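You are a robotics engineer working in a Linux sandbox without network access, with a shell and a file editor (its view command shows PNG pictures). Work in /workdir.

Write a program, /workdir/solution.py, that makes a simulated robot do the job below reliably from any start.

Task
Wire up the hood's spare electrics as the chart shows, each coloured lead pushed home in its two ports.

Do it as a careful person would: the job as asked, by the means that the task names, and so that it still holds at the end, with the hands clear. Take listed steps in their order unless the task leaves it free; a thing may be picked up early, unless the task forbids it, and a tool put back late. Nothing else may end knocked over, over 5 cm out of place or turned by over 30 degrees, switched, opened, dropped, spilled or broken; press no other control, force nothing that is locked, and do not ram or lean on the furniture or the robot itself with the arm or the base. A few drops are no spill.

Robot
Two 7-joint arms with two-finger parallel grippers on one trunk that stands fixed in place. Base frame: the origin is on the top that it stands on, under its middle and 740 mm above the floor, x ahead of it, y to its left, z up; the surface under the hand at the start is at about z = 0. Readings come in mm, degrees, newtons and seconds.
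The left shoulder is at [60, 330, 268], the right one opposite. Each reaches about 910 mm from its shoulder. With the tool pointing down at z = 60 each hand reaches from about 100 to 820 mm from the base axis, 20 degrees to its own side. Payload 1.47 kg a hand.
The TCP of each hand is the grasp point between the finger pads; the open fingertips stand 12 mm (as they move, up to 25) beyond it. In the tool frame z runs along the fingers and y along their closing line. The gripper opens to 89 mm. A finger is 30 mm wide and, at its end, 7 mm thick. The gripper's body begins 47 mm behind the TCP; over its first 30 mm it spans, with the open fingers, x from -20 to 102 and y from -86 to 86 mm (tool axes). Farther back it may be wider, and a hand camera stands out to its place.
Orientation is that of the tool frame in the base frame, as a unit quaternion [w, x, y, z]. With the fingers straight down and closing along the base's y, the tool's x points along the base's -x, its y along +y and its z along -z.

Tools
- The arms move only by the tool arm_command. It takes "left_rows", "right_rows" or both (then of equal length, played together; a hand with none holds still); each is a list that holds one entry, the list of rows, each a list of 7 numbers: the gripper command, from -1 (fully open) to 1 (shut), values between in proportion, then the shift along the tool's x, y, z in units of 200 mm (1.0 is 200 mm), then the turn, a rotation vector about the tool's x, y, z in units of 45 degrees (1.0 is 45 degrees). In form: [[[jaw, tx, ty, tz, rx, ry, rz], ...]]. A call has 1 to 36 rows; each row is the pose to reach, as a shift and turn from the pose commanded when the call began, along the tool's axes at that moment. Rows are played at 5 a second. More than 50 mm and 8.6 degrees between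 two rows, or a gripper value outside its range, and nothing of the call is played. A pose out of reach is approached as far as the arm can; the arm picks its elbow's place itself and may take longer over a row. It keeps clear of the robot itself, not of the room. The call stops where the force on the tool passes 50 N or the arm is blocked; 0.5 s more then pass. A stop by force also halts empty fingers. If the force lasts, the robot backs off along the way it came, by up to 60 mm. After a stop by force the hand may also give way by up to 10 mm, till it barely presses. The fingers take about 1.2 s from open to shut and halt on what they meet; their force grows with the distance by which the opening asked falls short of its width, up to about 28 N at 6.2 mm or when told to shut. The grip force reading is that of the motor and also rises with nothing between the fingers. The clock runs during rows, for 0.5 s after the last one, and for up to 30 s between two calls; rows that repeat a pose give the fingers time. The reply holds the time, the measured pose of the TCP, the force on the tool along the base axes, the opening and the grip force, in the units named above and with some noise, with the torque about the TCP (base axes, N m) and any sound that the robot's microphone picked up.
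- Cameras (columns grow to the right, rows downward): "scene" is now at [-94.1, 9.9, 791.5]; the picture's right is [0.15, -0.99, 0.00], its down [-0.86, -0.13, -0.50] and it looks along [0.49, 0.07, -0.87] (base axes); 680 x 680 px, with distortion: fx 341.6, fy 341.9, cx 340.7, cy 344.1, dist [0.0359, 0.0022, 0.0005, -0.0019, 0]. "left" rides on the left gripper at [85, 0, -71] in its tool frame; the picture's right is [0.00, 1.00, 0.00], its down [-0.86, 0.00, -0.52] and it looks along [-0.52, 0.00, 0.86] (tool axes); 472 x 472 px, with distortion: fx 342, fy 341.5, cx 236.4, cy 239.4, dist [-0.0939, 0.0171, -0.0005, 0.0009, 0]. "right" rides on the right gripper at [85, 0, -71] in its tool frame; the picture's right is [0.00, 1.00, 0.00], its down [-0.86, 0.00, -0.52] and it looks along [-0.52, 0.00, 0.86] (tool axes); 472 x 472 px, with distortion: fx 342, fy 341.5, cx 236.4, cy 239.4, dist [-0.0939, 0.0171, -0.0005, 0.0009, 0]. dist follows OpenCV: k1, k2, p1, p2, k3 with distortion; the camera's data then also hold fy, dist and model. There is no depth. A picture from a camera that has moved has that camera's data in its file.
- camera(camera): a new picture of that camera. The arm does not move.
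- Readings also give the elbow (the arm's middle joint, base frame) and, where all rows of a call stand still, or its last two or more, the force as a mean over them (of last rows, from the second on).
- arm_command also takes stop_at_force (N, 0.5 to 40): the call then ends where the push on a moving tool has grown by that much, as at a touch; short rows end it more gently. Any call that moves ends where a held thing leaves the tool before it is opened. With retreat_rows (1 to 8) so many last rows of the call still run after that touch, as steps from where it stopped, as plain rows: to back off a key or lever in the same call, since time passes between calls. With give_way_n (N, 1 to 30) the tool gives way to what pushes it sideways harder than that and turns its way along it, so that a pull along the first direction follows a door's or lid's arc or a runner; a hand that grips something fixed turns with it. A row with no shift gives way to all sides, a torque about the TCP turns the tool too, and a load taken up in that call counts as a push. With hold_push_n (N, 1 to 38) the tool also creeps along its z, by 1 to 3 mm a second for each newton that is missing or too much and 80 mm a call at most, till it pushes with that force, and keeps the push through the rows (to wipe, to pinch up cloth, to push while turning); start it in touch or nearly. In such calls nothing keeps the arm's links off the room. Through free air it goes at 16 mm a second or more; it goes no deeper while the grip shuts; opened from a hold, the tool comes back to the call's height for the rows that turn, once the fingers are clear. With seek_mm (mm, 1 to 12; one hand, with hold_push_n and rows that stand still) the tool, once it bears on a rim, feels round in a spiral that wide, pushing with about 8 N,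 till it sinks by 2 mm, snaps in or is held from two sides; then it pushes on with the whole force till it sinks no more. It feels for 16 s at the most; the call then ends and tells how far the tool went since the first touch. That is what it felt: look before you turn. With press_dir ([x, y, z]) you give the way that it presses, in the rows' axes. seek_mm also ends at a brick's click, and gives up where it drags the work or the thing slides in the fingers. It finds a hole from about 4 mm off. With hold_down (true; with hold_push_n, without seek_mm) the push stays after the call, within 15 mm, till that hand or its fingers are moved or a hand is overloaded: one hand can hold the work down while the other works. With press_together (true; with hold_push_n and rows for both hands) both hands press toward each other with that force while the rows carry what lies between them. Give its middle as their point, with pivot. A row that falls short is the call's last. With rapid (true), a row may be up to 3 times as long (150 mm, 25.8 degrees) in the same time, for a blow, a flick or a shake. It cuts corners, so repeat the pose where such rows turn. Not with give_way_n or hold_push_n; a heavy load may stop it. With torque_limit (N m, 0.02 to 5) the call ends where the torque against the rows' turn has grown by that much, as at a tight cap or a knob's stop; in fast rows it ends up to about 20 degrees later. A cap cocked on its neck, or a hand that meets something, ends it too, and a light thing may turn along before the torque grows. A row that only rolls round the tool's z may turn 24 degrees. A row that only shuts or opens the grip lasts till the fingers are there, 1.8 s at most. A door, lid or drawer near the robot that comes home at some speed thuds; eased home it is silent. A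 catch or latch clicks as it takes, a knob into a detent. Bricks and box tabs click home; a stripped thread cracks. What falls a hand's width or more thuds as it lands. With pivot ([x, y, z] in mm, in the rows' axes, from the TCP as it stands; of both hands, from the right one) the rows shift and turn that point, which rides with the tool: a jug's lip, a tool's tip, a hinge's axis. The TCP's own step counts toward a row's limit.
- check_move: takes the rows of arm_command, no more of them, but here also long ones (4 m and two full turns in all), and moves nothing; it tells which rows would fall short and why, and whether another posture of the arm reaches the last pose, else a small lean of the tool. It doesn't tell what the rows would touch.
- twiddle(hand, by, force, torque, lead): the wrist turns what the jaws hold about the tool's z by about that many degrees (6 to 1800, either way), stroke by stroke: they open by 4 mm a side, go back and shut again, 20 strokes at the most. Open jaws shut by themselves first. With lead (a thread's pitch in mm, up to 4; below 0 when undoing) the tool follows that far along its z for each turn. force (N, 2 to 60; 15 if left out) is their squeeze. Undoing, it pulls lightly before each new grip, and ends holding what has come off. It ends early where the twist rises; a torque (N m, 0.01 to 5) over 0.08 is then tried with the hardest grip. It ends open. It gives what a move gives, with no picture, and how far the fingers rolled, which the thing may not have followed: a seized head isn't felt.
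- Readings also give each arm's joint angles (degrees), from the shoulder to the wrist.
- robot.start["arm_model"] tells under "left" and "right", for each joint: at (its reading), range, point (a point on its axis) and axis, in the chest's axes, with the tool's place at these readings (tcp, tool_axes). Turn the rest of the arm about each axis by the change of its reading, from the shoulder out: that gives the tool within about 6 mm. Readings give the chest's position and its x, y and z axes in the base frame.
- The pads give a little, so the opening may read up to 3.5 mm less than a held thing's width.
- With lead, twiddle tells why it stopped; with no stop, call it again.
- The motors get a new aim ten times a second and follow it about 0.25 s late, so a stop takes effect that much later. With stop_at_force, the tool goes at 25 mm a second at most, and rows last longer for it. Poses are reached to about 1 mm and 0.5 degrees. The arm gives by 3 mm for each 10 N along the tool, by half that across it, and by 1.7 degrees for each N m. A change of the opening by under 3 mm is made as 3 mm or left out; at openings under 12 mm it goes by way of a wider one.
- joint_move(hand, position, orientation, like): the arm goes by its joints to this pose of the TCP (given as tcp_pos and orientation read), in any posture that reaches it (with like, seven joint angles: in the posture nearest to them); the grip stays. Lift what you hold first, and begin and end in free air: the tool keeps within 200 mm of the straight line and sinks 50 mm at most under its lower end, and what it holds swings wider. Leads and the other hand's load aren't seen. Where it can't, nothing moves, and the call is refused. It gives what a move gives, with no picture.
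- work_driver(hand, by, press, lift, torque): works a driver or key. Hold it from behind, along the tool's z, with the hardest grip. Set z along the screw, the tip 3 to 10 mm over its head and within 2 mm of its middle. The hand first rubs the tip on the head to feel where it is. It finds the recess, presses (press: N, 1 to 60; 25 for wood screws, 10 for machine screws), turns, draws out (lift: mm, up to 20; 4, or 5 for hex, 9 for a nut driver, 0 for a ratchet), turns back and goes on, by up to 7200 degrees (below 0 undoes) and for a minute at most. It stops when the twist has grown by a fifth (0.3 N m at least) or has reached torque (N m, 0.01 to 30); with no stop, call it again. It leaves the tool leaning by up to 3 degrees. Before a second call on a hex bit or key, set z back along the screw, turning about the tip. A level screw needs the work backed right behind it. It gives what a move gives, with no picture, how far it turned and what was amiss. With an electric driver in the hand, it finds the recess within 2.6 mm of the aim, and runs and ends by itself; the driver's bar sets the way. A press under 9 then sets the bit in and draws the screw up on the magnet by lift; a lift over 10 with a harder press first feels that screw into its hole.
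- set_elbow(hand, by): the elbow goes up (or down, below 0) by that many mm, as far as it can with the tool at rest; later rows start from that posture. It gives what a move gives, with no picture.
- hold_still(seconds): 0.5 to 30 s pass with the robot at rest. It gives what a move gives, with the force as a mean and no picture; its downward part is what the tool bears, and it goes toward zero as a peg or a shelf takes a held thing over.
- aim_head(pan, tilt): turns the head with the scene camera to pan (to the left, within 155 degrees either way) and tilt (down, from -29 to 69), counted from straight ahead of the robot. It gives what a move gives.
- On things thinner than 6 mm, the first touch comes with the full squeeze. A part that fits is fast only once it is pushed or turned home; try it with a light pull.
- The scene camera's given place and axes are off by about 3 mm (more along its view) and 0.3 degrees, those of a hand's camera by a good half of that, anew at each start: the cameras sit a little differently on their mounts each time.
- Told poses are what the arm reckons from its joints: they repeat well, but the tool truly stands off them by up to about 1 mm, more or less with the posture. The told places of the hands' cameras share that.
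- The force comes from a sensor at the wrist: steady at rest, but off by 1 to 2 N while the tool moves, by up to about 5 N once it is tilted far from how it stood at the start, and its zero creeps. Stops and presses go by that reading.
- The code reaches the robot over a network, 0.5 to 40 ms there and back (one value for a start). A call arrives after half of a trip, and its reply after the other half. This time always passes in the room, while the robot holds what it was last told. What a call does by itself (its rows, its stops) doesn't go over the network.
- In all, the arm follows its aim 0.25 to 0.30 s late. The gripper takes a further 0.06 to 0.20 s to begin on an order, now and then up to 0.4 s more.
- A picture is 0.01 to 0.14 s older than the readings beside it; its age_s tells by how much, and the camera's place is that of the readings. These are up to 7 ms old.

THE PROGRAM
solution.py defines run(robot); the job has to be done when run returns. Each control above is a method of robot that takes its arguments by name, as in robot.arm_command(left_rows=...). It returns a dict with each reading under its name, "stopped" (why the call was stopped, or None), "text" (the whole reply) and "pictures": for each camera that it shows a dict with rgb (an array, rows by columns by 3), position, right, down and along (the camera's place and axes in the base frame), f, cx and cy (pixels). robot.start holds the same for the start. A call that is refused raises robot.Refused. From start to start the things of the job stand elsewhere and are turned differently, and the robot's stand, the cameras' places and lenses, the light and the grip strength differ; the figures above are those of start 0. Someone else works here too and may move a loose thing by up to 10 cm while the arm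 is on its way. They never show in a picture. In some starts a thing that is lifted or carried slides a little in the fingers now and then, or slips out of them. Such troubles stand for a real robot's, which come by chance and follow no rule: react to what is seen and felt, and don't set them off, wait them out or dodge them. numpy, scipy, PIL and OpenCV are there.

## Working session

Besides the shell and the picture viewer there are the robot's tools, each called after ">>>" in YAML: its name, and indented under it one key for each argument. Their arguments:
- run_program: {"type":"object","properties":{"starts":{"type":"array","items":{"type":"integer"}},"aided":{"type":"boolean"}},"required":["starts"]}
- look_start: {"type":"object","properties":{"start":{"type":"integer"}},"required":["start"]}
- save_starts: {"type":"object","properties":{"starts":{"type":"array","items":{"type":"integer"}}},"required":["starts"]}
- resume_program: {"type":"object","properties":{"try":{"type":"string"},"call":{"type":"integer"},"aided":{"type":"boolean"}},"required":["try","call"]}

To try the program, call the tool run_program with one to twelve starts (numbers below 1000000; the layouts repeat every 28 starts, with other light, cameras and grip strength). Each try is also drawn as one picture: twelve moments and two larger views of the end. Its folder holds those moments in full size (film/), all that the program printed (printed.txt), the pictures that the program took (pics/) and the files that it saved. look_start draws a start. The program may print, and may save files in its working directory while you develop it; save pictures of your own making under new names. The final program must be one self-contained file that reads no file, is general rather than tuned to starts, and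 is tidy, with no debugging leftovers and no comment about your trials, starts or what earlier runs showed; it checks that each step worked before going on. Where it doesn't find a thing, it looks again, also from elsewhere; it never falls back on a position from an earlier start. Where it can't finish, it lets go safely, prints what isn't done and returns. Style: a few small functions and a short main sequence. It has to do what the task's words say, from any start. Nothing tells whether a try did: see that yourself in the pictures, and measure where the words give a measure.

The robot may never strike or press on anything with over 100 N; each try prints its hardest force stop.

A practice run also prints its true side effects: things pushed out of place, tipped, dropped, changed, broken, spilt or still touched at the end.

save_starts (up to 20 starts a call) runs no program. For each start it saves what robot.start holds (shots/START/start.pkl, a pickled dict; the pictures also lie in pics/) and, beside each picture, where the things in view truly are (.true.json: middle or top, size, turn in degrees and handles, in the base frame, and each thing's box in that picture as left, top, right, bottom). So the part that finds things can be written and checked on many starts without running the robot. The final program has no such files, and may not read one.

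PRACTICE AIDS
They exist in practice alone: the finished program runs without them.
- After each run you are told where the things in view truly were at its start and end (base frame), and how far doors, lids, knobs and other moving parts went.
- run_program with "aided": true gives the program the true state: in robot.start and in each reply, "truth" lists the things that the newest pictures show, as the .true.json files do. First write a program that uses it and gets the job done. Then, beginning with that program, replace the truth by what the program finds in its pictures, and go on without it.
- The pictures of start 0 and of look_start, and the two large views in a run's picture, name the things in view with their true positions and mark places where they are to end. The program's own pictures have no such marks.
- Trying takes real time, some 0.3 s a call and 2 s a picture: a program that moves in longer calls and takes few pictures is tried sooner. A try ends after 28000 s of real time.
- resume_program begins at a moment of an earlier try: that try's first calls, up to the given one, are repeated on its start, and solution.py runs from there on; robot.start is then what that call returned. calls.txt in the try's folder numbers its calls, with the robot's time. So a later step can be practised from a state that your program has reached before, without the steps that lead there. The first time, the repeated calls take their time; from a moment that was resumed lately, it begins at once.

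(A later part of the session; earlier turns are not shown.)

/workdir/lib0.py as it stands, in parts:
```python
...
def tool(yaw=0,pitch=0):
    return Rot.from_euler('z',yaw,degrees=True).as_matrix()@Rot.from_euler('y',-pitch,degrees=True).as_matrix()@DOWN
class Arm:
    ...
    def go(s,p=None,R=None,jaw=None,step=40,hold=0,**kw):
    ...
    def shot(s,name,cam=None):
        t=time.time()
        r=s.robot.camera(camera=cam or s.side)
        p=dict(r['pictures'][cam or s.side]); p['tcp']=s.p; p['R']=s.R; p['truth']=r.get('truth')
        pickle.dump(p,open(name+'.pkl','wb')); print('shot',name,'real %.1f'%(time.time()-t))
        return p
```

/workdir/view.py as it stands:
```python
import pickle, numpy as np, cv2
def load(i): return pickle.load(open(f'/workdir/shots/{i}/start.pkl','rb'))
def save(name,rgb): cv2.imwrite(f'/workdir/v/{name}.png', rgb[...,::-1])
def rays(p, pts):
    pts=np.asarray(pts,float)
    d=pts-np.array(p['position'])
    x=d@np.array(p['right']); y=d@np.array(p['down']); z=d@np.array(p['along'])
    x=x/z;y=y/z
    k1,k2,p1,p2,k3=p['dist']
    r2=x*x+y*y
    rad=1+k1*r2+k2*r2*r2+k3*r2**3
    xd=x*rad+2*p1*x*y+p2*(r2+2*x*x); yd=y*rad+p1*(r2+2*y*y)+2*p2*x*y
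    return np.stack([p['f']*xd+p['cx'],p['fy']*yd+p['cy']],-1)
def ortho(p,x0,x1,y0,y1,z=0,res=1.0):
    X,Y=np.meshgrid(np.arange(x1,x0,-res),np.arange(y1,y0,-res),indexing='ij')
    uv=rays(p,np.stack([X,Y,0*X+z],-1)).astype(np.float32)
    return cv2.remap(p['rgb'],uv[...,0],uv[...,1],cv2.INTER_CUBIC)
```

View /workdir/v/a.png

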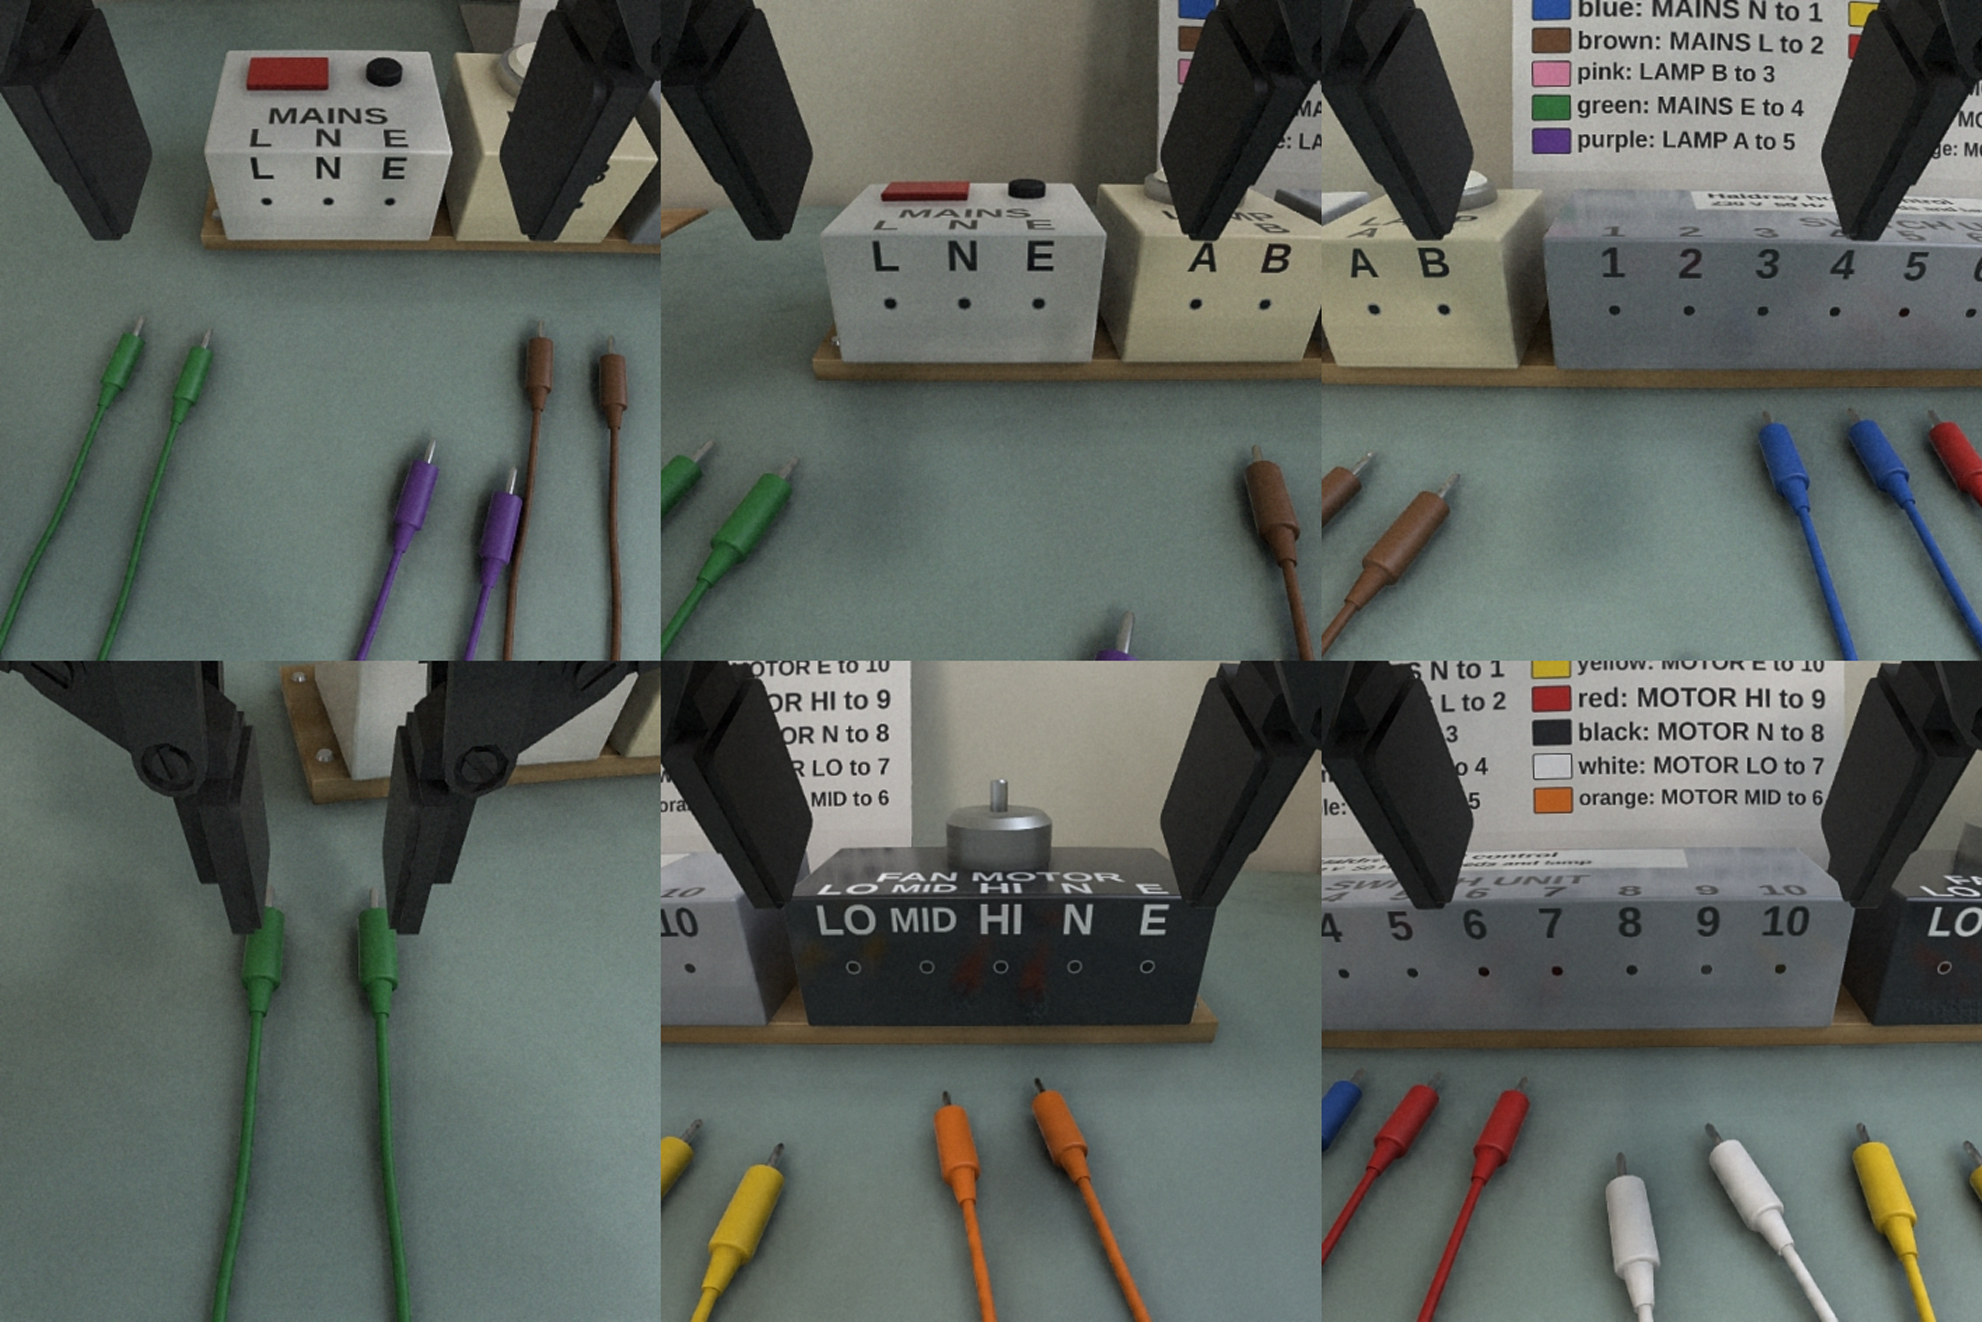

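```bash
cd /workdir; cat >> view.py <<'EOF'
def ray(p,uv):
    uv=np.asarray(uv,float).reshape(-1,1,2)
    K=np.array([[p['f'],0,p['cx']],[0,p['fy'],p['cy']],[0,0,1]])
    n=cv2.undistortPointsIter(uv,K,np.array(p['dist']),None,None,(3,30,1e-9)).reshape(-1,2)
    d=n[:,:1]*p['right']+n[:,1:]*p['down']+p['along']
    return d/np.linalg.norm(d,axis=1,keepdims=True)
def tri(os,ds):
    A=sum(np.eye(3)-np.outer(d,d) for d in ds); b=sum((np.eye(3)-np.outer(d,d))@o for o,d in zip(os,ds))
    return np.linalg.solve(A,b)
def plane(p,o,u,v,W,H,res):
    a,b=np.meshgrid(np.arange(W)*res,np.arange(H)*res)
    uv=rays(p,np.array(o)+a[...,None]*np.array(u)+b[...,None]*np.array(v)).astype(np.float32)
    return cv2.remap(p['rgb'],uv[...,0],uv[...,1],cv2.INTER_CUBIC)
def pk(run,n): return pickle.load(open(f'/workdir/runs/{run}/{n}.pkl','rb'))
EOF
python3 -c "
from view import *
P={n:pk('004_start0',n) for n in 'abcdef'}
def px(k,x,y):
    i='abcdef'.index(k); return (471-((x+.5)/1.4-.5-472*(i%3)),471-((y+.5)/1.4-.5-472*(i//3)))
for a,b in [((266,201),(890,303)),((328,201),(964,303)),((389,201),(1039,303)),((204,152),(822,233)),((453,152),(1106,234)),((226,50),(870,182)),((201,240),(813,364))]:
    X=tri([P['a']['position'],P['b']['position']],[ray(P['a'],px('a',*a))[0],ray(P['b'],px('b',*b))[0]]);print(X.round(1))
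for a,b in [((1196,303),(1373,309)),((1265,304),(1443,309))]:
    X=tri([P['b']['position'],P['c']['position']],[ray(P['b'],px('b',*a))[0],ray(P['c'],px('c',*b))[0]]);print(X.round(1))
for a,b in [((690,968),(1779,968)),((853,967),(1944,967))]:
    X=tri([P['e']['position'],P['f']['position']],[ray(P['e'],px('e',*a))[0],ray(P['f'],px('f',*b))[0]]);print(X.round(1))
for k,pts in dict(b=[(890,303),(964,303),(1039,303),(1196,303),(1265,304),(822,233),(1106,234),(1141,234)],c=[(1614,310),(1689,310),(1762,311),(1834,311),(1904,312),(1543,237),(1541,237)],f=[(1343,973),(1412,972),(1483,971),(1557,971),(1631,970),(1706,969),(1779,968),(1848,900),(1860,900)],e=[(853,967),(926,967),(1000,967),(1074,966),(1147,966),(791,897),(1218,897),(1217,1022)]).items():
  for q in pts:
    d=ray(P[k],px(k,*q))[0]; o=P[k]['position']; print(k,q,(o+d*(476-o[0])/d[0]).round(1))
d=P['d']
o=ortho(d,340,440,380,460,z=6,res=0.125)
save('a',o)
"
```

```text
[467.3 370.1  42.1]
[467.  339.6  42.2]
[467.2 309.3  42.1]
[467.7 394.   72.1]
[468.3 284.1  71.3]
[551.3 394.1  73.2]
[471.5 410.    8.9]
[462.6 245.   43.8]
[462.6 215.3  43.6]
[ 463.3 -123.5   41.5]
[ 463.1 -193.7   42. ]
b (890, 303) [476.  371.9  37.8]
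b (964, 303) [476.  339.9  37.7]
b (1039, 303) [476.  307.7  37.7]
b (1196, 303) [476.  238.7  37.9]
b (1265, 304) [476.  206.7  37.6]
b (822, 233) [476.  396.5  69.5]
b (1106, 234) [476.  282.1  68.8]
b (1141, 234) [476.  267.8  68.9]
c (1614, 310) [476.  147.1  35.8]
c (1689, 310) [476.  114.8  35.9]
c (1762, 311) [476.   83.1  35.5]
c (1834, 311) [476.   51.1  35.7]
c (1904, 312) [476.   18.9  35.4]
c (1543, 237) [476.  174.6  68.5]
c (1541, 237) [476.  175.4  68.5]
f (1343, 973) [476.   66.4  34.8]
f (1412, 972) [476.   33.8  35. ]
f (1483, 971) [476.    1.6  35.3]
f (1557, 971) [476. -31.  35.]
f (1631, 970) [476.  -63.1  35.3]
f (1706, 969) [476.  -95.5  35.6]
f (1779, 968) [ 476.  -127.3   36. ]
f (1848, 900) [ 476.  -152.1   67. ]
f (1860, 900) [ 476.  -157.2   67.1]
e (853, 967) [ 476.  -189.4   34.6]
e (926, 967) [ 476.  -221.6   34.6]
e (1000, 967) [ 476.  -253.8   34.7]
e (1074, 966) [ 476.  -286.1   35.4]
e (1147, 966) [ 476.  -318.4   35.6]
e (791, 897) [ 476.  -167.7   66.8]
e (1218, 897) [ 476.  -343.4   67.6]
e (1217, 1022) [ 476.  -357.2    6.1]
```

View /workdir/v/a.png

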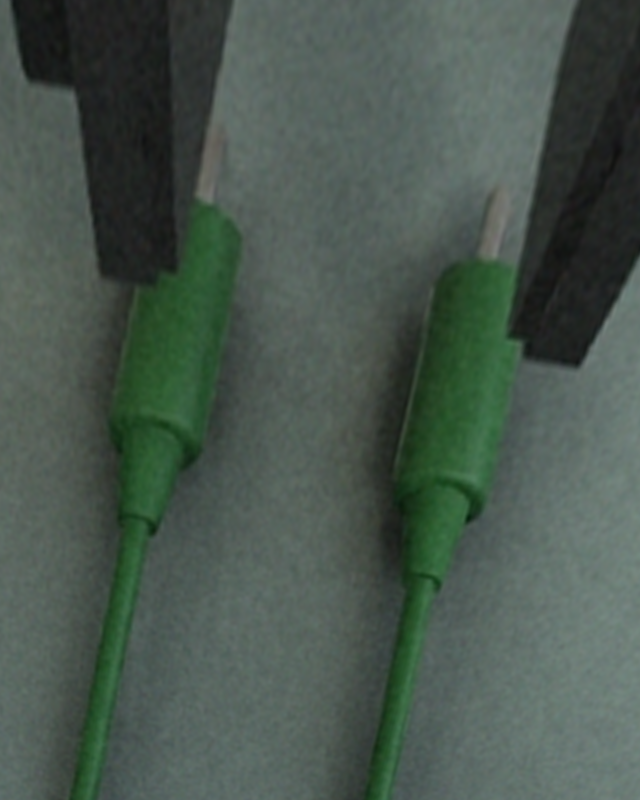

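```bash
cd /workdir; cat lib0.py > solution.py; cat >> solution.py <<'EOF'
def J(w): return 1-2*w/89.5
def truth(robot,name):
    r=robot.camera(camera='scene'); pickle.dump(r['pictures']['scene'],open('s%d.pkl'%r['clock'],'wb'))
    return [t for t in r['truth'] if t['name']==name+' plug']
def run(robot):
    L=Arm(robot,'left'); R=Arm(robot,'right')
    k=0
    for col,c,yaw,py in (('green',(390,403),-11,309),('green',None,None,56.5)):
        if c is None:
            t=truth(robot,col); print(t); t=min(t,key=lambda t:t['centre'][2]); c=t['centre'][:2]; yaw=t['yaw']-90
        u=np.array([np.cos(np.radians(yaw)),np.sin(np.radians(yaw))]); g=np.array(c)-7*u
        L.go([*g,90],tool(yaw),jaw=J(26),hold=2)
        L.go([*g,35],tool(yaw)); L.shot(f'p{k}a')
        L.go([*g,26],tool(yaw),step=5,stop_at_force=4)
        L.go(jaw=1); L.shot(f'p{k}b')
        L.go([*g,80],tool(yaw)); L.shot(f'p{k}c')
        L.go([415,py,80],tool(0),step=25)
        L.go([425,py,62],tool(0),hold=2); L.shot(f'p{k}d')
        print(truth(robot,col))
        for x in (430,434,438,442,445,448,451):
            r=L.go([x,py,62],tool(0),step=2,stop_at_force=25,hold=2)
            print(r['text'].split('\n')[-1], r['left_ft_torque'])
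            if r['stopped']: break
        L.shot(f'p{k}e'); print(truth(robot,col))
        L.go(jaw=J(22),hold=2)
        L.go(L.p+[0,0,50]); L.shot(f'p{k}f'); print(truth(robot,col))
        k+=1
EOF
```

```text
(no output)
```

>>> run_program:
  starts: [0]
  aided: true

```text
start 0: the program crashed; ended at 10 s after 12 calls; force stops 0; side effects: loom green b is still touched; picture: runs/005_start0/film.png
truly, at the start (base frame, mm): green lead middle [284.0, 443.0, 2.0]; green plug middle [397.0, 438.0, 6.0], turned 79.0 degrees; green plug middle [390.0, 403.0, 6.0], turned 79.0 degrees; purple lead middle [225.0, 328.0, 2.0]; purple plug middle [336.0, 303.0, 6.0], turned 68.0 degrees; purple plug middle [322.0, 269.0, 6.0], turned 68.0 degrees; brown lead middle [282.0, 250.0, 2.0]; brown plug middle [395.0, 238.0, 6.0], turned 75.0 degrees; brown plug middle [386.0, 203.0, 6.0], turned 75.0 degrees; pink lead middle [228.0, 183.0, 2.0]; pink plug middle [329.0, 134.0, 6.0], turned 55.0 degrees; pink plug middle [308.0, 104.0, 6.0], turned 55.0 degrees; blue lead middle [309.0, 61.0, 2.0]; blue plug middle [420.0, 83.0, 6.0], turned 92.0 degrees; blue plug middle [421.0, 47.0, 6.0], turned 92.0 degrees; red lead middle [307.0, 7.0, 2.0]
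truly, at the end (base frame, mm): green lead middle [312.0, 353.0, 13.0]; green plug middle [403.0, 440.0, 6.0], turned 113.0 degrees; green plug middle [431.0, 310.0, 42.0], turned 90.0 degrees; purple lead middle [225.0, 328.0, 2.0]; purple plug middle [336.0, 303.0, 6.0], turned 68.0 degrees; purple plug middle [322.0, 269.0, 6.0], turned 68.0 degrees; brown lead middle [282.0, 250.0, 2.0]; brown plug middle [395.0, 238.0, 6.0], turned 75.0 degrees; brown plug middle [386.0, 203.0, 6.0], turned 75.0 degrees; pink lead middle [228.0, 183.0, 2.0]; pink plug middle [329.0, 134.0, 6.0], turned 55.0 degrees; pink plug middle [308.0, 104.0, 6.0], turned 55.0 degrees; blue lead middle [309.0, 61.0, 2.0]; blue plug middle [420.0, 83.0, 6.0], turned 92.0 degrees; blue plug middle [421.0, 47.0, 6.0], turned 92.0 degrees; red lead middle [307.0, 7.0, 2.0]
left go [383.1 404.3  90. ] -> [383.  404.1  89.9] F [ 0.2 -0.2 -0.2] w 25.6 g 0.0 stop None clock 2.8 rows 11 real 1.4 []
left go [383.1 404.3  35. ] -> [382.8 404.6  35.1] F [-0.2 -0.1  0. ] w 25.6 g 0.0 stop None clock 3.7 rows 2 real 0.5 []
shot p0a real 0.7
left go [383.1 404.3  26. ] -> [384.  403.8  25.9] F [-0.1  0.   0.1] w 25.6 g 0.1 stop None clock 4.7 rows 2 real 0.5 []
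left go [384.  403.8  25.9] -> [384.  403.8  25.9] F [-0.2  0.   0. ] w 12.0 g 27.9 stop None clock 6.1 rows 1 real 1.0 []
shot p0b real 1.0
left go [383.1 404.3  80. ] -> [382.8 405.2  80.1] F [ 0.2 -0.1 -0.1] w 12.0 g 28.1 stop None clock 7.0 rows 2 real 1.2 []
shot p0c real 0.6
left go [415. 309.  80.] -> [415.5 308.3  79.8] F [-0.1 -0.3 -0.1] w 12.0 g 28.2 stop None clock 8.7 rows 5 real 2.7 []
left go [425. 309.  62.] -> [424.9 309.   61.8] F [ 0.1 -0.1 -0.1] w 12.0 g 28.0 stop None clock 9.8 rows 3 real 1.8 []
shot p0d real 0.6
Traceback (most recent call last):
  File "solution.py", line 49, in run
    print(truth(robot,col))
          ~~~~~^^^^^^^^^^^
  File "solution.py", line 33, in truth
    r=robot.camera(camera='scene'); pickle.dump(r['pictures']['scene'],open('s%d.pkl'%r['clock'],'wb'))
                                                                                      ~^^^^^^^^^
KeyError: 'clock'
```

```bash
cd /workdir; R=$(ls runs | tail -1); cut -c1-330 runs/$R/printed.txt | grep -v ^shot | grep -v '^head'; python3 -c "
from view import *
ims=[pk('$R',f'p{k}{n}')['rgb'][::-1,::-1] for k in (0,1) for n in 'abcdef']
save('a',np.vstack([np.hstack(ims[k:k+4]) for k in (0,4,8)]))
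"
```

```text
left go [383.1 404.3  90. ] -> [383.  404.1  89.9] F [ 0.2 -0.2 -0.2] w 25.6 g 0.0 stop None clock 2.8 rows 11 real 1.4 []
left go [383.1 404.3  35. ] -> [382.8 404.6  35.1] F [-0.2 -0.1  0. ] w 25.6 g 0.0 stop None clock 3.7 rows 2 real 0.5 []
left go [383.1 404.3  26. ] -> [384.  403.8  25.9] F [-0.1  0.   0.1] w 25.6 g 0.1 stop None clock 4.7 rows 2 real 0.5 []
left go [384.  403.8  25.9] -> [384.  403.8  25.9] F [-0.2  0.   0. ] w 12.0 g 27.9 stop None clock 6.1 rows 1 real 1.0 []
left go [383.1 404.3  80. ] -> [382.8 405.2  80.1] F [ 0.2 -0.1 -0.1] w 12.0 g 28.1 stop None clock 7.0 rows 2 real 1.2 []
left go [415. 309.  80.] -> [415.5 308.3  79.8] F [-0.1 -0.3 -0.1] w 12.0 g 28.2 stop None clock 8.7 rows 5 real 2.7 []
left go [425. 309.  62.] -> [424.9 309.   61.8] F [ 0.1 -0.1 -0.1] w 12.0 g 28.0 stop None clock 9.8 rows 3 real 1.8 []
Traceback (most recent call last):
  File "solution.py", line 49, in run
    print(truth(robot,col))
          ~~~~~^^^^^^^^^^^
  File "solution.py", line 33, in truth
    r=robot.camera(camera='scene'); pickle.dump(r['pictures']['scene'],open('s%d.pkl'%r['clock'],'wb'))
                                                                                      ~^^^^^^^^^
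KeyError: 'clock'Traceback (most recent call last):
  File "<string>", line 3, in <module>
    ims=[pk('005_start0',f'p{k}{n}')['rgb'][::-1,::-1] for k in (0,1) for n in 'abcdef']
         ~~^^^^^^^^^^^^^^^^^^^^^^^^^
  File "/workdir/view.py", line 31, in pk
    def pk(run,n): return pickle.load(open(f'/workdir/runs/{run}/{n}.pkl','rb'))
                                      ~~~~^^^^^^^^^^^^^^^^^^^^^^^^^^^^^^^^^^^^^
FileNotFoundError: [Errno 2] No such file or directory: '/workdir/runs/005_start0/p0e.pkl'
```

View /workdir/v/a.png

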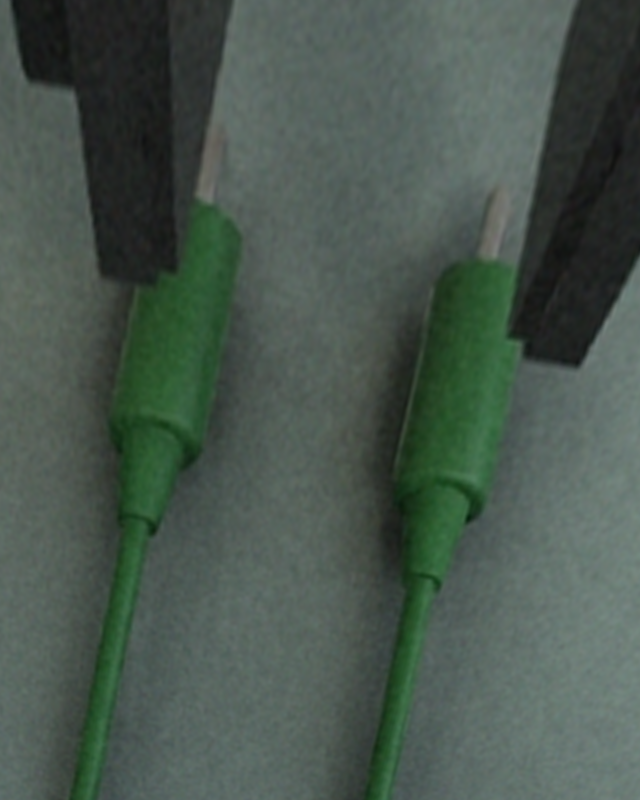

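```bash
cd /workdir; sed -i "s/open('s%d.pkl'%r\['clock'\],'wb')/open('s%d.pkl'%time.time(),'wb')/" solution.py
```

```text
(no output)
```

>>> run_program:
  starts: [0]
  aided: true

```text
start 0: the program ran to its end; ended at 49 s after 51 calls; force stops 1, the hardest at 50 N; side effects: none; picture: runs/006_start0/film.png
truly, at the start (base frame, mm): green lead middle [284.0, 443.0, 2.0]; green plug middle [397.0, 438.0, 6.0], turned 79.0 degrees; green plug middle [390.0, 403.0, 6.0], turned 79.0 degrees; purple lead middle [225.0, 328.0, 2.0]; purple plug middle [336.0, 303.0, 6.0], turned 68.0 degrees; purple plug middle [322.0, 269.0, 6.0], turned 68.0 degrees; brown lead middle [282.0, 250.0, 2.0]; brown plug middle [395.0, 238.0, 6.0], turned 75.0 degrees; brown plug middle [386.0, 203.0, 6.0], turned 75.0 degrees; pink lead middle [228.0, 183.0, 2.0]; pink plug middle [329.0, 134.0, 6.0], turned 55.0 degrees; pink plug middle [308.0, 104.0, 6.0], turned 55.0 degrees; blue lead middle [309.0, 61.0, 2.0]; blue plug middle [420.0, 83.0, 6.0], turned 92.0 degrees; blue plug middle [421.0, 47.0, 6.0], turned 92.0 degrees; red lead middle [307.0, 7.0, 2.0]
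truly, at the end (base frame, mm): green lead middle [387.0, 182.0, 25.0]; green plug middle [454.0, 55.0, 42.0], turned 90.0 degrees; green plug middle [454.0, 310.0, 42.0], turned 90.0 degrees; purple lead middle [225.0, 327.0, 2.0]; purple plug middle [336.0, 303.0, 6.0], turned 68.0 degrees; purple plug middle [322.0, 268.0, 6.0], turned 73.0 degrees; brown lead middle [282.0, 250.0, 2.0]; brown plug middle [395.0, 238.0, 6.0], turned 75.0 degrees; brown plug middle [386.0, 203.0, 6.0], turned 75.0 degrees; pink lead middle [228.0, 183.0, 2.0]; pink plug middle [329.0, 134.0, 6.0], turned 55.0 degrees; pink plug middle [308.0, 104.0, 6.0], turned 55.0 degrees; blue lead middle [309.0, 61.0, 2.0]; blue plug middle [420.0, 83.0, 6.0], turned 92.0 degrees; blue plug middle [421.0, 47.0, 6.0], turned 92.0 degrees; red lead middle [307.0, 7.0, 2.0]
 34.4 rows 3 real 1.9 []
shot p1d real 1.1
[{'name': 'green plug', 'centre': [431.0, 58.0, 42.0], 'size': [12.0, 12.0, 50.0], 'yaw': 91.0, 'tilt': 90, 'foot_top_z': [36.0, 49.0]}, {'name': 'green plug', 'centre': [454.0, 310.0, 42.0], 'size': [12.0, 12.0, 50.0], 'yaw': 90.0, 'tilt': 90, 'foot_top_z': [36.0, 48.0]}]
left go [430.   56.5  62. ] -> [430.   56.6  61.4] F [0.1 0.  0.3] w 12.0 g 27.7 stop None clock 36.0 rows 5 real 1.9 []
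head pan, tilt: [8.5, 60.0] [0.02, 0.02, -0.01]
left go [434.   56.5  62. ] -> [433.7  55.5  62.1] F [-2.2 -1.4  0.1] w 12.0 g 27.2 stop None clock 37.5 rows 5 real 2.1 []
head pan, tilt: [8.5, 60.0] [0.02, 0.04, -0.03]
left go [438.   56.5  62. ] -> [436.3  54.6  62.1] F [-3.6 -4.5  0.1] w 11.6 g 27.7 stop None clock 39.1 rows 5 real 1.8 []
head pan, tilt: [8.5, 60.0] [-0.09, 0.05, -0.15]
left go [442.   56.5  62. ] -> [440.5  54.4  62.3] F [-6.1 -7.3 -0.1] w 11.6 g 28.1 stop None clock 40.8 rows 6 real 2.2 []
head pan, tilt: [8.5, 60.0] [-0.11, 0.15, -0.21]
left go [445.   56.5  62. ] -> [441.7  54.5  62.1] F [-10.6  -9.6   1. ] w 12.0 g 27.4 stop None clock 42.4 rows 5 real 2.0 []
head pan, tilt: [8.5, 60.0] [-0.15, 0.18, -0.27]
left go [448.   56.5  62. ] -> [447.   54.4  62.2] F [-11.3 -12.6   0.2] w 12.0 g 27.7 stop None clock 44.1 rows 6 real 2.3 []
heard: snap [-0.22, 0.27, -0.28]
left go [451.   56.5  62. ] -> [447.   54.5  62.2] F [-19.5 -13.2   3.2] w 12.0 g 28.2 stop None clock 45.7 rows 5 real 1.4 []
head pan, tilt: [8.5, 60.0] [-0.26, 0.3, -0.28]
shot p1e real 0.6
[{'name': 'green plug', 'centre': [454.0, 55.0, 42.0], 'size': [12.0, 12.0, 50.0], 'yaw': 90.0, 'tilt': 90, 'foot_top_z': [35.0, 49.0]}, {'name': 'green plug', 'centre': [454.0, 310.0, 42.0], 'size': [12.0, 12.0, 50.0], 'yaw': 90.0, 'tilt': 90, 'foot_top_z': [36.0, 48.0]}]
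left go [447.   54.5  62.2] -> [446.9  54.3  62.2] F [-0.2 -0.3  0.2] w 21.6 g 0.0 stop None clock 47.5 rows 3 real 1.5 []
left go [446.9  54.3 112.2] -> [449.3  64.9  86.9] F [-0.1 -0.5  0. ] w 21.6 g 0.1 stop stopped in row 2 (left hand): the force on the tool passed its limit at 50 N (the readings are from after the stop); the commanded pose is now the measured one clock 48.6 rows 2 real 0.6 []
shot p1f real 0.6
[{'name': 'green plug', 'centre': [454.0, 55.0, 42.0], 'size': [12.0, 12.0, 50.0], 'yaw': 90.0, 'tilt': 90, 'foot_top_z': [35.0, 49.0]}, {'name': 'green plug', 'centre': [454.0, 310.0, 42.0], 'size': [12.0, 12.0, 50.0], 'yaw': 90.0, 'tilt': 90, 'foot_top_z': [36.0, 48.0]}]
```

```bash
cd /workdir; R=$(ls runs | tail -1); python3 -c "
from view import *
ims=[pk('$R',f'p{k}{n}')['rgb'][::-1,::-1] for k in (0,1) for n in 'abcdef']
save('a',np.vstack([np.hstack(ims[k:k+4]) for k in (0,4,8)]))
"; cut -c1-330 runs/$R/printed.txt | grep -v ^shot | sed "s/'size.\{22\}//g; s/'name': //g" | tail -n +8
```

```text
[{'green plug', 'centre': [403.0, 440.0, 6.0],  'yaw': 113.0, 'tilt': 90, 'foot_top_z': [-1.0, 13.0]}, {'green plug', 'centre': [431.0, 310.0, 42.0],  'yaw': 90.0, 'tilt': 90, 'foot_top_z': [36.0, 48.0]}]
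left go [430. 309.  62.] -> [429.8 309.2  62.3] F [ 0.   0.  -0.2] w 12.0 g 28.1 stop None clock 11.4 rows 5 real 1.9 []
head pan, tilt: [8.5, 60.0] [-0.01, 0.0, -0.01]
left go [434. 309.  62.] -> [434.2 308.9  61.6] F [0.  0.  0.2] w 12.0 g 27.9 stop None clock 13.0 rows 5 real 1.8 []
head pan, tilt: [8.5, 60.0] [-0.01, 0.0, 0.01]
left go [438. 309.  62.] -> [436.8 309.2  61.9] F [-2.7 -0.6  0.1] w 12.0 g 27.7 stop None clock 14.3 rows 4 real 1.5 []
head pan, tilt: [8.5, 60.0] [0.0, 0.04, -0.02]
left go [442. 309.  62.] -> [441.4 309.1  62.1] F [-4.9 -0.1  0.6] w 12.0 g 28.3 stop None clock 15.9 rows 5 real 1.8 []
head pan, tilt: [8.5, 60.0] [-0.01, 0.04, 0.0]
left go [445. 309.  62.] -> [442.8 309.2  61.7] F [-10.3   0.6   3.1] w 12.0 g 27.8 stop None clock 17.3 rows 4 real 2.1 []
head pan, tilt: [8.5, 60.0] [0.02, 0.06, 0.02]
left go [448. 309.  62.] -> [447.7 309.1  61.7] F [-8.4  1.3  2.2] w 12.0 g 27.5 stop None clock 18.8 rows 5 real 1.9 []
heard: snap [0.0, 0.14, 0.02]
left go [451. 309.  62.] -> [448.  309.   61.7] F [-17.9   3.    7.6] w 12.0 g 28.1 stop None clock 20.2 rows 4 real 1.5 []
head pan, tilt: [8.5, 60.0] [0.04, 0.16, 0.03]
[{'green plug', 'centre': [404.0, 440.0, 6.0],  'yaw': 120.0, 'tilt': 90, 'foot_top_z': [0.0, 12.0]}, {'green plug', 'centre': [454.0, 310.0, 42.0],  'yaw': 90.0, 'tilt': 90, 'foot_top_z': [36.0, 48.0]}]
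left go [448.  309.   61.7] -> [447.9 309.1  61.7] F [ 0.   0.  -0.1] w 21.6 g 0.1 stop None clock 22.2 rows 3 real 1.5 []
left go [447.9 309.1 111.7] -> [454.7 308.5 112.7] F [ 0.2 -0.3 -0.1] w 21.6 g 0.1 stop None clock 23.1 rows 2 real 0.5 []
[{'green plug', 'centre': [404.0, 440.0, 6.0],  'yaw': 120.0, 'tilt': 90, 'foot_top_z': [0.0, 13.0]}, {'green plug', 'centre': [454.0, 310.0, 42.0],  'yaw': 90.0, 'tilt': 90, 'foot_top_z': [36.0, 48.0]}]
[{'green plug', 'centre': [404.0, 440.0, 6.0],  'yaw': 120.0, 'tilt': 90, 'foot_top_z': [0.0, 13.0]}, {'green plug', 'centre': [454.0, 310.0, 42.0],  'yaw': 90.0, 'tilt': 90, 'foot_top_z': [36.0, 48.0]}]
left go [397.9 436.5  90. ] -> [397.7 436.6  90.8] F [-0.1 -0.1  0.1] w 25.6 g 0.2 stop None clock 24.9 rows 6 real 1.0 []
left go [397.9 436.5  35. ] -> [397.3 435.6  35.1] F [-0.1  0.1 -0.2] w 25.6 g 0.0 stop None clock 26.1 rows 2 real 0.6 []
left go [397.9 436.5  26. ] -> [398.1 437.1  26.2] F [ 0.  -0.2 -0.2] w 25.6 g 0.1 stop None clock 27.0 rows 2 real 0.6 []
left go [398.1 437.1  26.2] -> [398.1 437.1  26.1] F [-0.1 -0.3 -0.1] w 12.0 g 27.6 stop None clock 28.4 rows 1 real 1.2 []
left go [397.9 436.5  80. ] -> [398.5 436.5  79.9] F [0.2 0.6 0.1] w 12.0 g 28.1 stop None clock 29.4 rows 2 real 1.7 []
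left go [415.   56.5  80. ] -> [414.   56.4  78.7] F [0.  0.1 0. ] w 12.0 g 27.8 stop None clock 33.2 rows 16 real 7.6 []
left go [425.   56.5  62. ] -> [424.4  56.9  62.6] F [ 0.1 -0.3  0.2] w 12.0 g 28.2 stop None clock 34.4 rows 3 real 1.9 []
[{'green plug', 'centre': [431.0, 58.0, 42.0],  'yaw': 91.0, 'tilt': 90, 'foot_top_z': [36.0, 49.0]}, {'green plug', 'centre': [454.0, 310.0, 42.0],  'yaw': 90.0, 'tilt': 90, 'foot_top_z': [36.0, 48.0]}]
left go [430.   56.5  62. ] -> [430.   56.6  61.4] F [0.1 0.  0.3] w 12.0 g 27.7 stop None clock 36.0 rows 5 real 1.9 []
head pan, tilt: [8.5, 60.0] [0.02, 0.02, -0.01]
left go [434.   56.5  62. ] -> [433.7  55.5  62.1] F [-2.2 -1.4  0.1] w 12.0 g 27.2 stop None clock 37.5 rows 5 real 2.1 []
head pan, tilt: [8.5, 60.0] [0.02, 0.04, -0.03]
left go [438.   56.5  62. ] -> [436.3  54.6  62.1] F [-3.6 -4.5  0.1] w 11.6 g 27.7 stop None clock 39.1 rows 5 real 1.8 []
head pan, tilt: [8.5, 60.0] [-0.09, 0.05, -0.15]
left go [442.   56.5  62. ] -> [440.5  54.4  62.3] F [-6.1 -7.3 -0.1] w 11.6 g 28.1 stop None clock 40.8 rows 6 real 2.2 []
head pan, tilt: [8.5, 60.0] [-0.11, 0.15, -0.21]
left go [445.   56.5  62. ] -> [441.7  54.5  62.1] F [-10.6  -9.6   1. ] w 12.0 g 27.4 stop None clock 42.4 rows 5 real 2.0 []
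head pan, tilt: [8.5, 60.0] [-0.15, 0.18, -0.27]
left go [448.   56.5  62. ] -> [447.   54.4  62.2] F [-11.3 -12.6   0.2] w 12.0 g 27.7 stop None clock 44.1 rows 6 real 2.3 []
heard: snap [-0.22, 0.27, -0.28]
left go [451.   56.5  62. ] -> [447.   54.5  62.2] F [-19.5 -13.2   3.2] w 12.0 g 28.2 stop None clock 45.7 rows 5 real 1.4 []
head pan, tilt: [8.5, 60.0] [-0.26, 0.3, -0.28]
[{'green plug', 'centre': [454.0, 55.0, 42.0],  'yaw': 90.0, 'tilt': 90, 'foot_top_z': [35.0, 49.0]}, {'green plug', 'centre': [454.0, 310.0, 42.0],  'yaw': 90.0, 'tilt': 90, 'foot_top_z': [36.0, 48.0]}]
left go [447.   54.5  62.2] -> [446.9  54.3  62.2] F [-0.2 -0.3  0.2] w 21.6 g 0.0 stop None clock 47.5 rows 3 real 1.5 []
left go [446.9  54.3 112.2] -> [449.3  64.9  86.9] F [-0.1 -0.5  0. ] w 21.6 g 0.1 stop stopped in row 2 (left hand): the force on the tool passed its limit at 50 N (the readings are from after the stop); the commanded pose is now the measured one clock 48.6 rows 2 real 0.6 []
[{'green plug', 'centre': [454.0, 55.0, 42.0],  'yaw': 90.0, 'tilt': 90, 'foot_top_z': [35.0, 49.0]}, {'green plug', 'centre': [454.0, 310.0, 42.0],  'yaw': 90.0, 'tilt': 90, 'foot_top_z': [36.0, 48.0]}]
```

View /workdir/v/a.png

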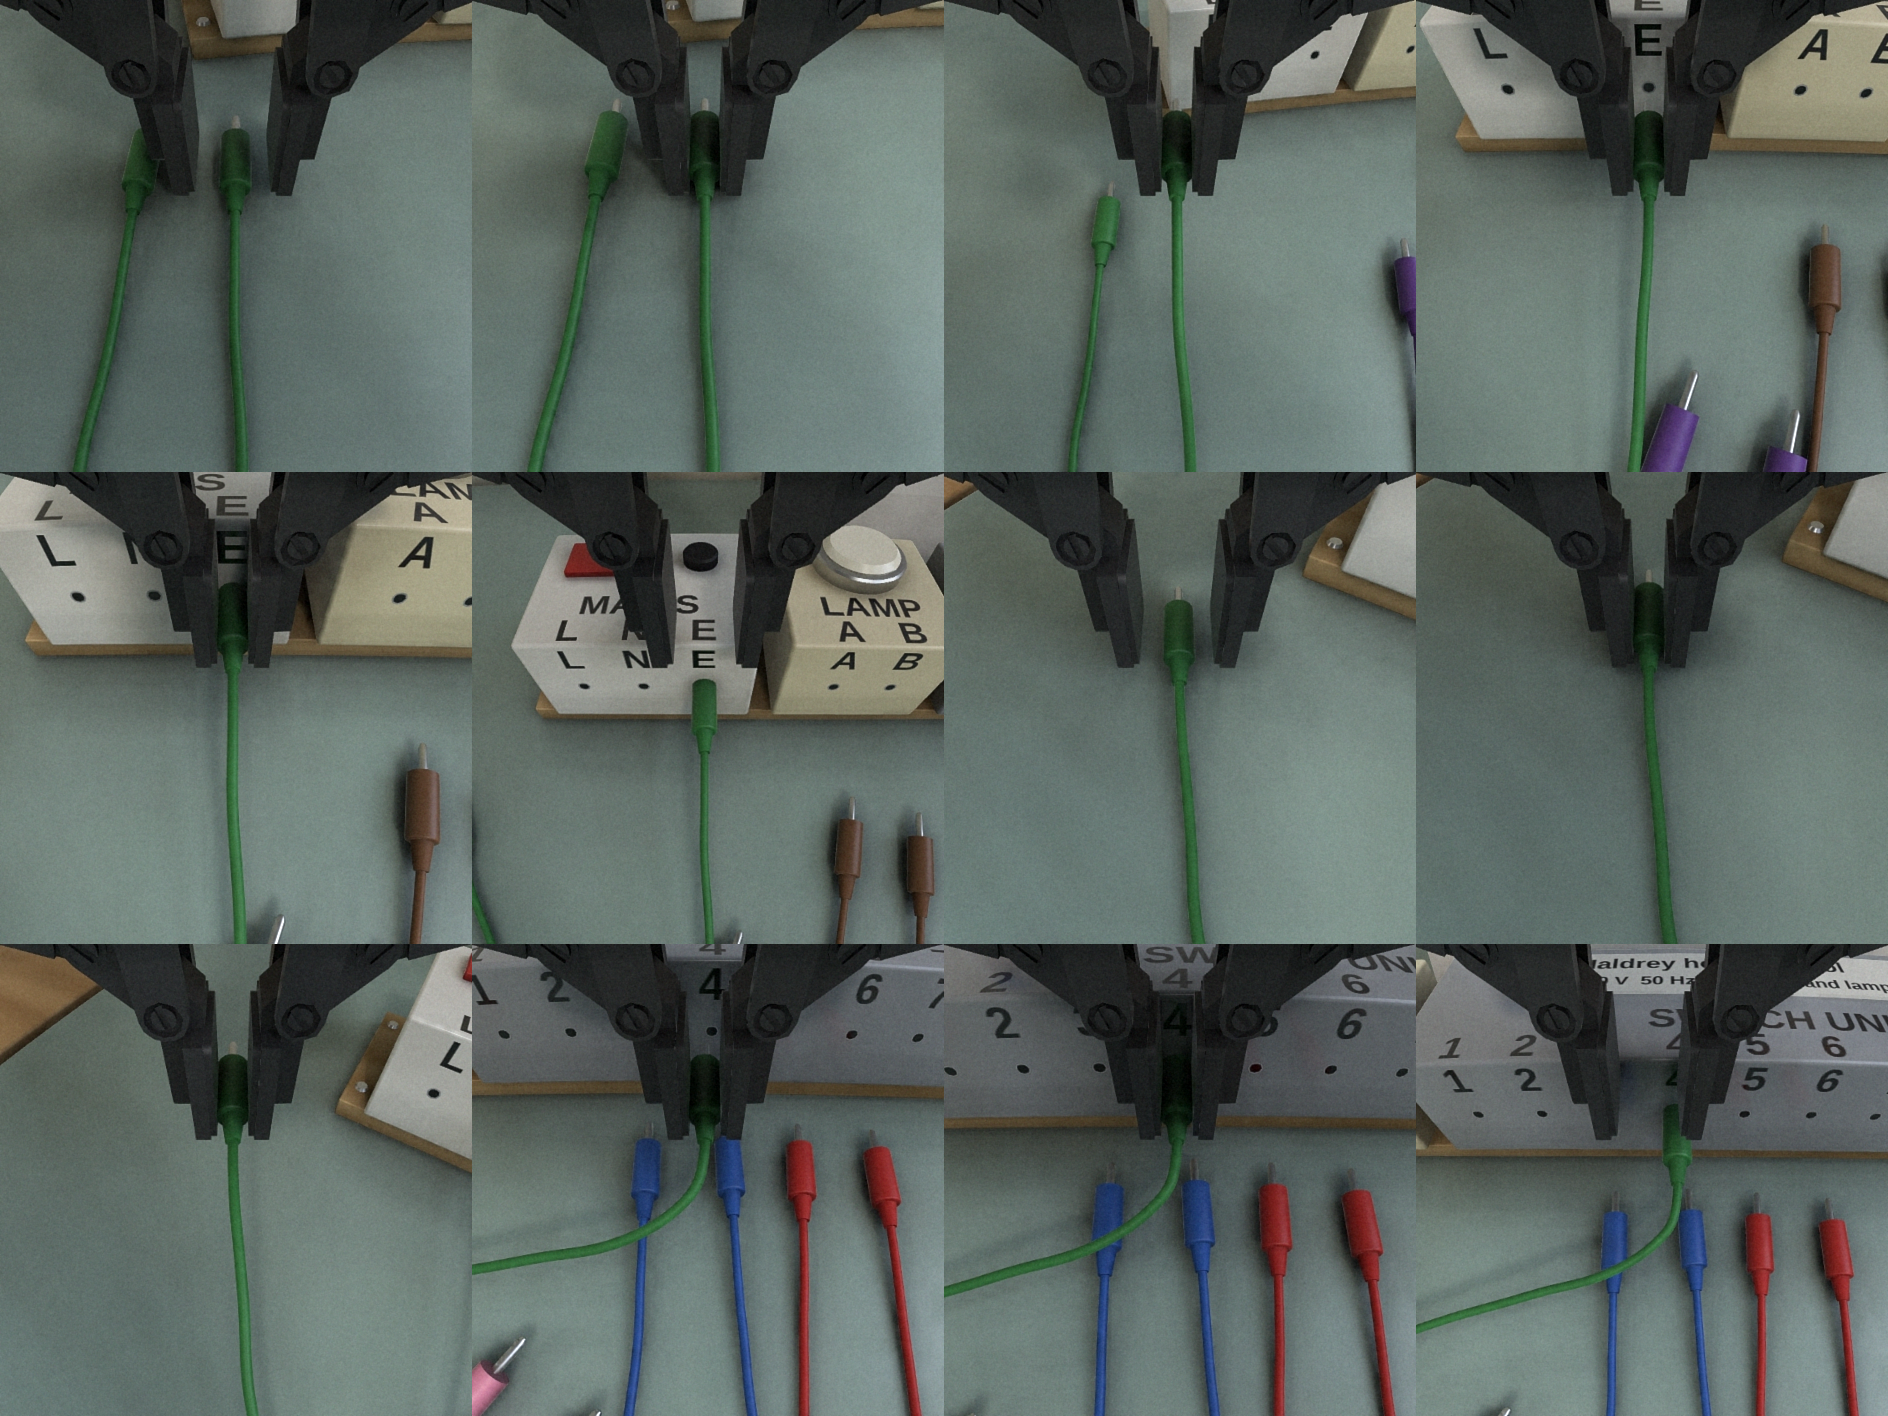

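```bash
cd /workdir
python3 -c "
from view import *
s=load(0)
a=ortho(s['pictures']['left'],440,600,10,440,z=72,res=0.25)
b=ortho(s['pictures']['right'],440,600,-380,50,z=72,res=0.25)
for im,y1 in((a,440),(b,50)):
    for y in range(y1,y1-430,-10):
        c=(y1-y)*4; cv2.line(im,(c,0),(c,20 if y%50==0 else 8),(255,255,0),1)
        if y%50==0: cv2.putText(im,str(y),(c,35),0,0.5,(255,255,0),1)
    for x in range(600,440,-10):
        r=(600-x)*4; cv2.line(im,(0,r),(12,r),(255,255,0),1); cv2.putText(im,str(x),(14,r+4),0,0.4,(255,255,0),1)
save('a',np.vstack([a,b]))
# chart plane
L,R,S=[s['pictures'][k] for k in('left','right','scene')]
def px(k,x,y): return (471-((x+.5)/2-.5-472*k),471-((y+.5)/2-.5))
for a,b in [((498,164),(968,227)),((496,255),(1000,318)),((495,284),(1012,345))]:
    print(tri([L['position'],R['position']],[ray(L,px(0,*a))[0],ray(R,px(1,*b))[0]]).round(1))
def ps(x,y): return (160+(x+.5)/3-.5,110+(y+.5)/3-.5)
for a,b in [((605,189),(1108,19)),((684,196),(1223,15)),((764,203),(1341,11)),((688,339),(1281,217)),((674,433),(1294,340))]:
    print(tri([S['position'],R['position']],[ray(S,ps(*a))[0],ray(R,px(1,*b))[0]]).round(1))
"
```

```text
[643.3 195.2 171.3]
[619.3 195.2 112.4]
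[613.3 195.4  90.3]
[684.6  74.6 275. ]
[684.   10.6 275.3]
[680.8 -53.5 277.5]
[649.2  -8.6 166.1]
[620.6  -7.8  81.2]
```

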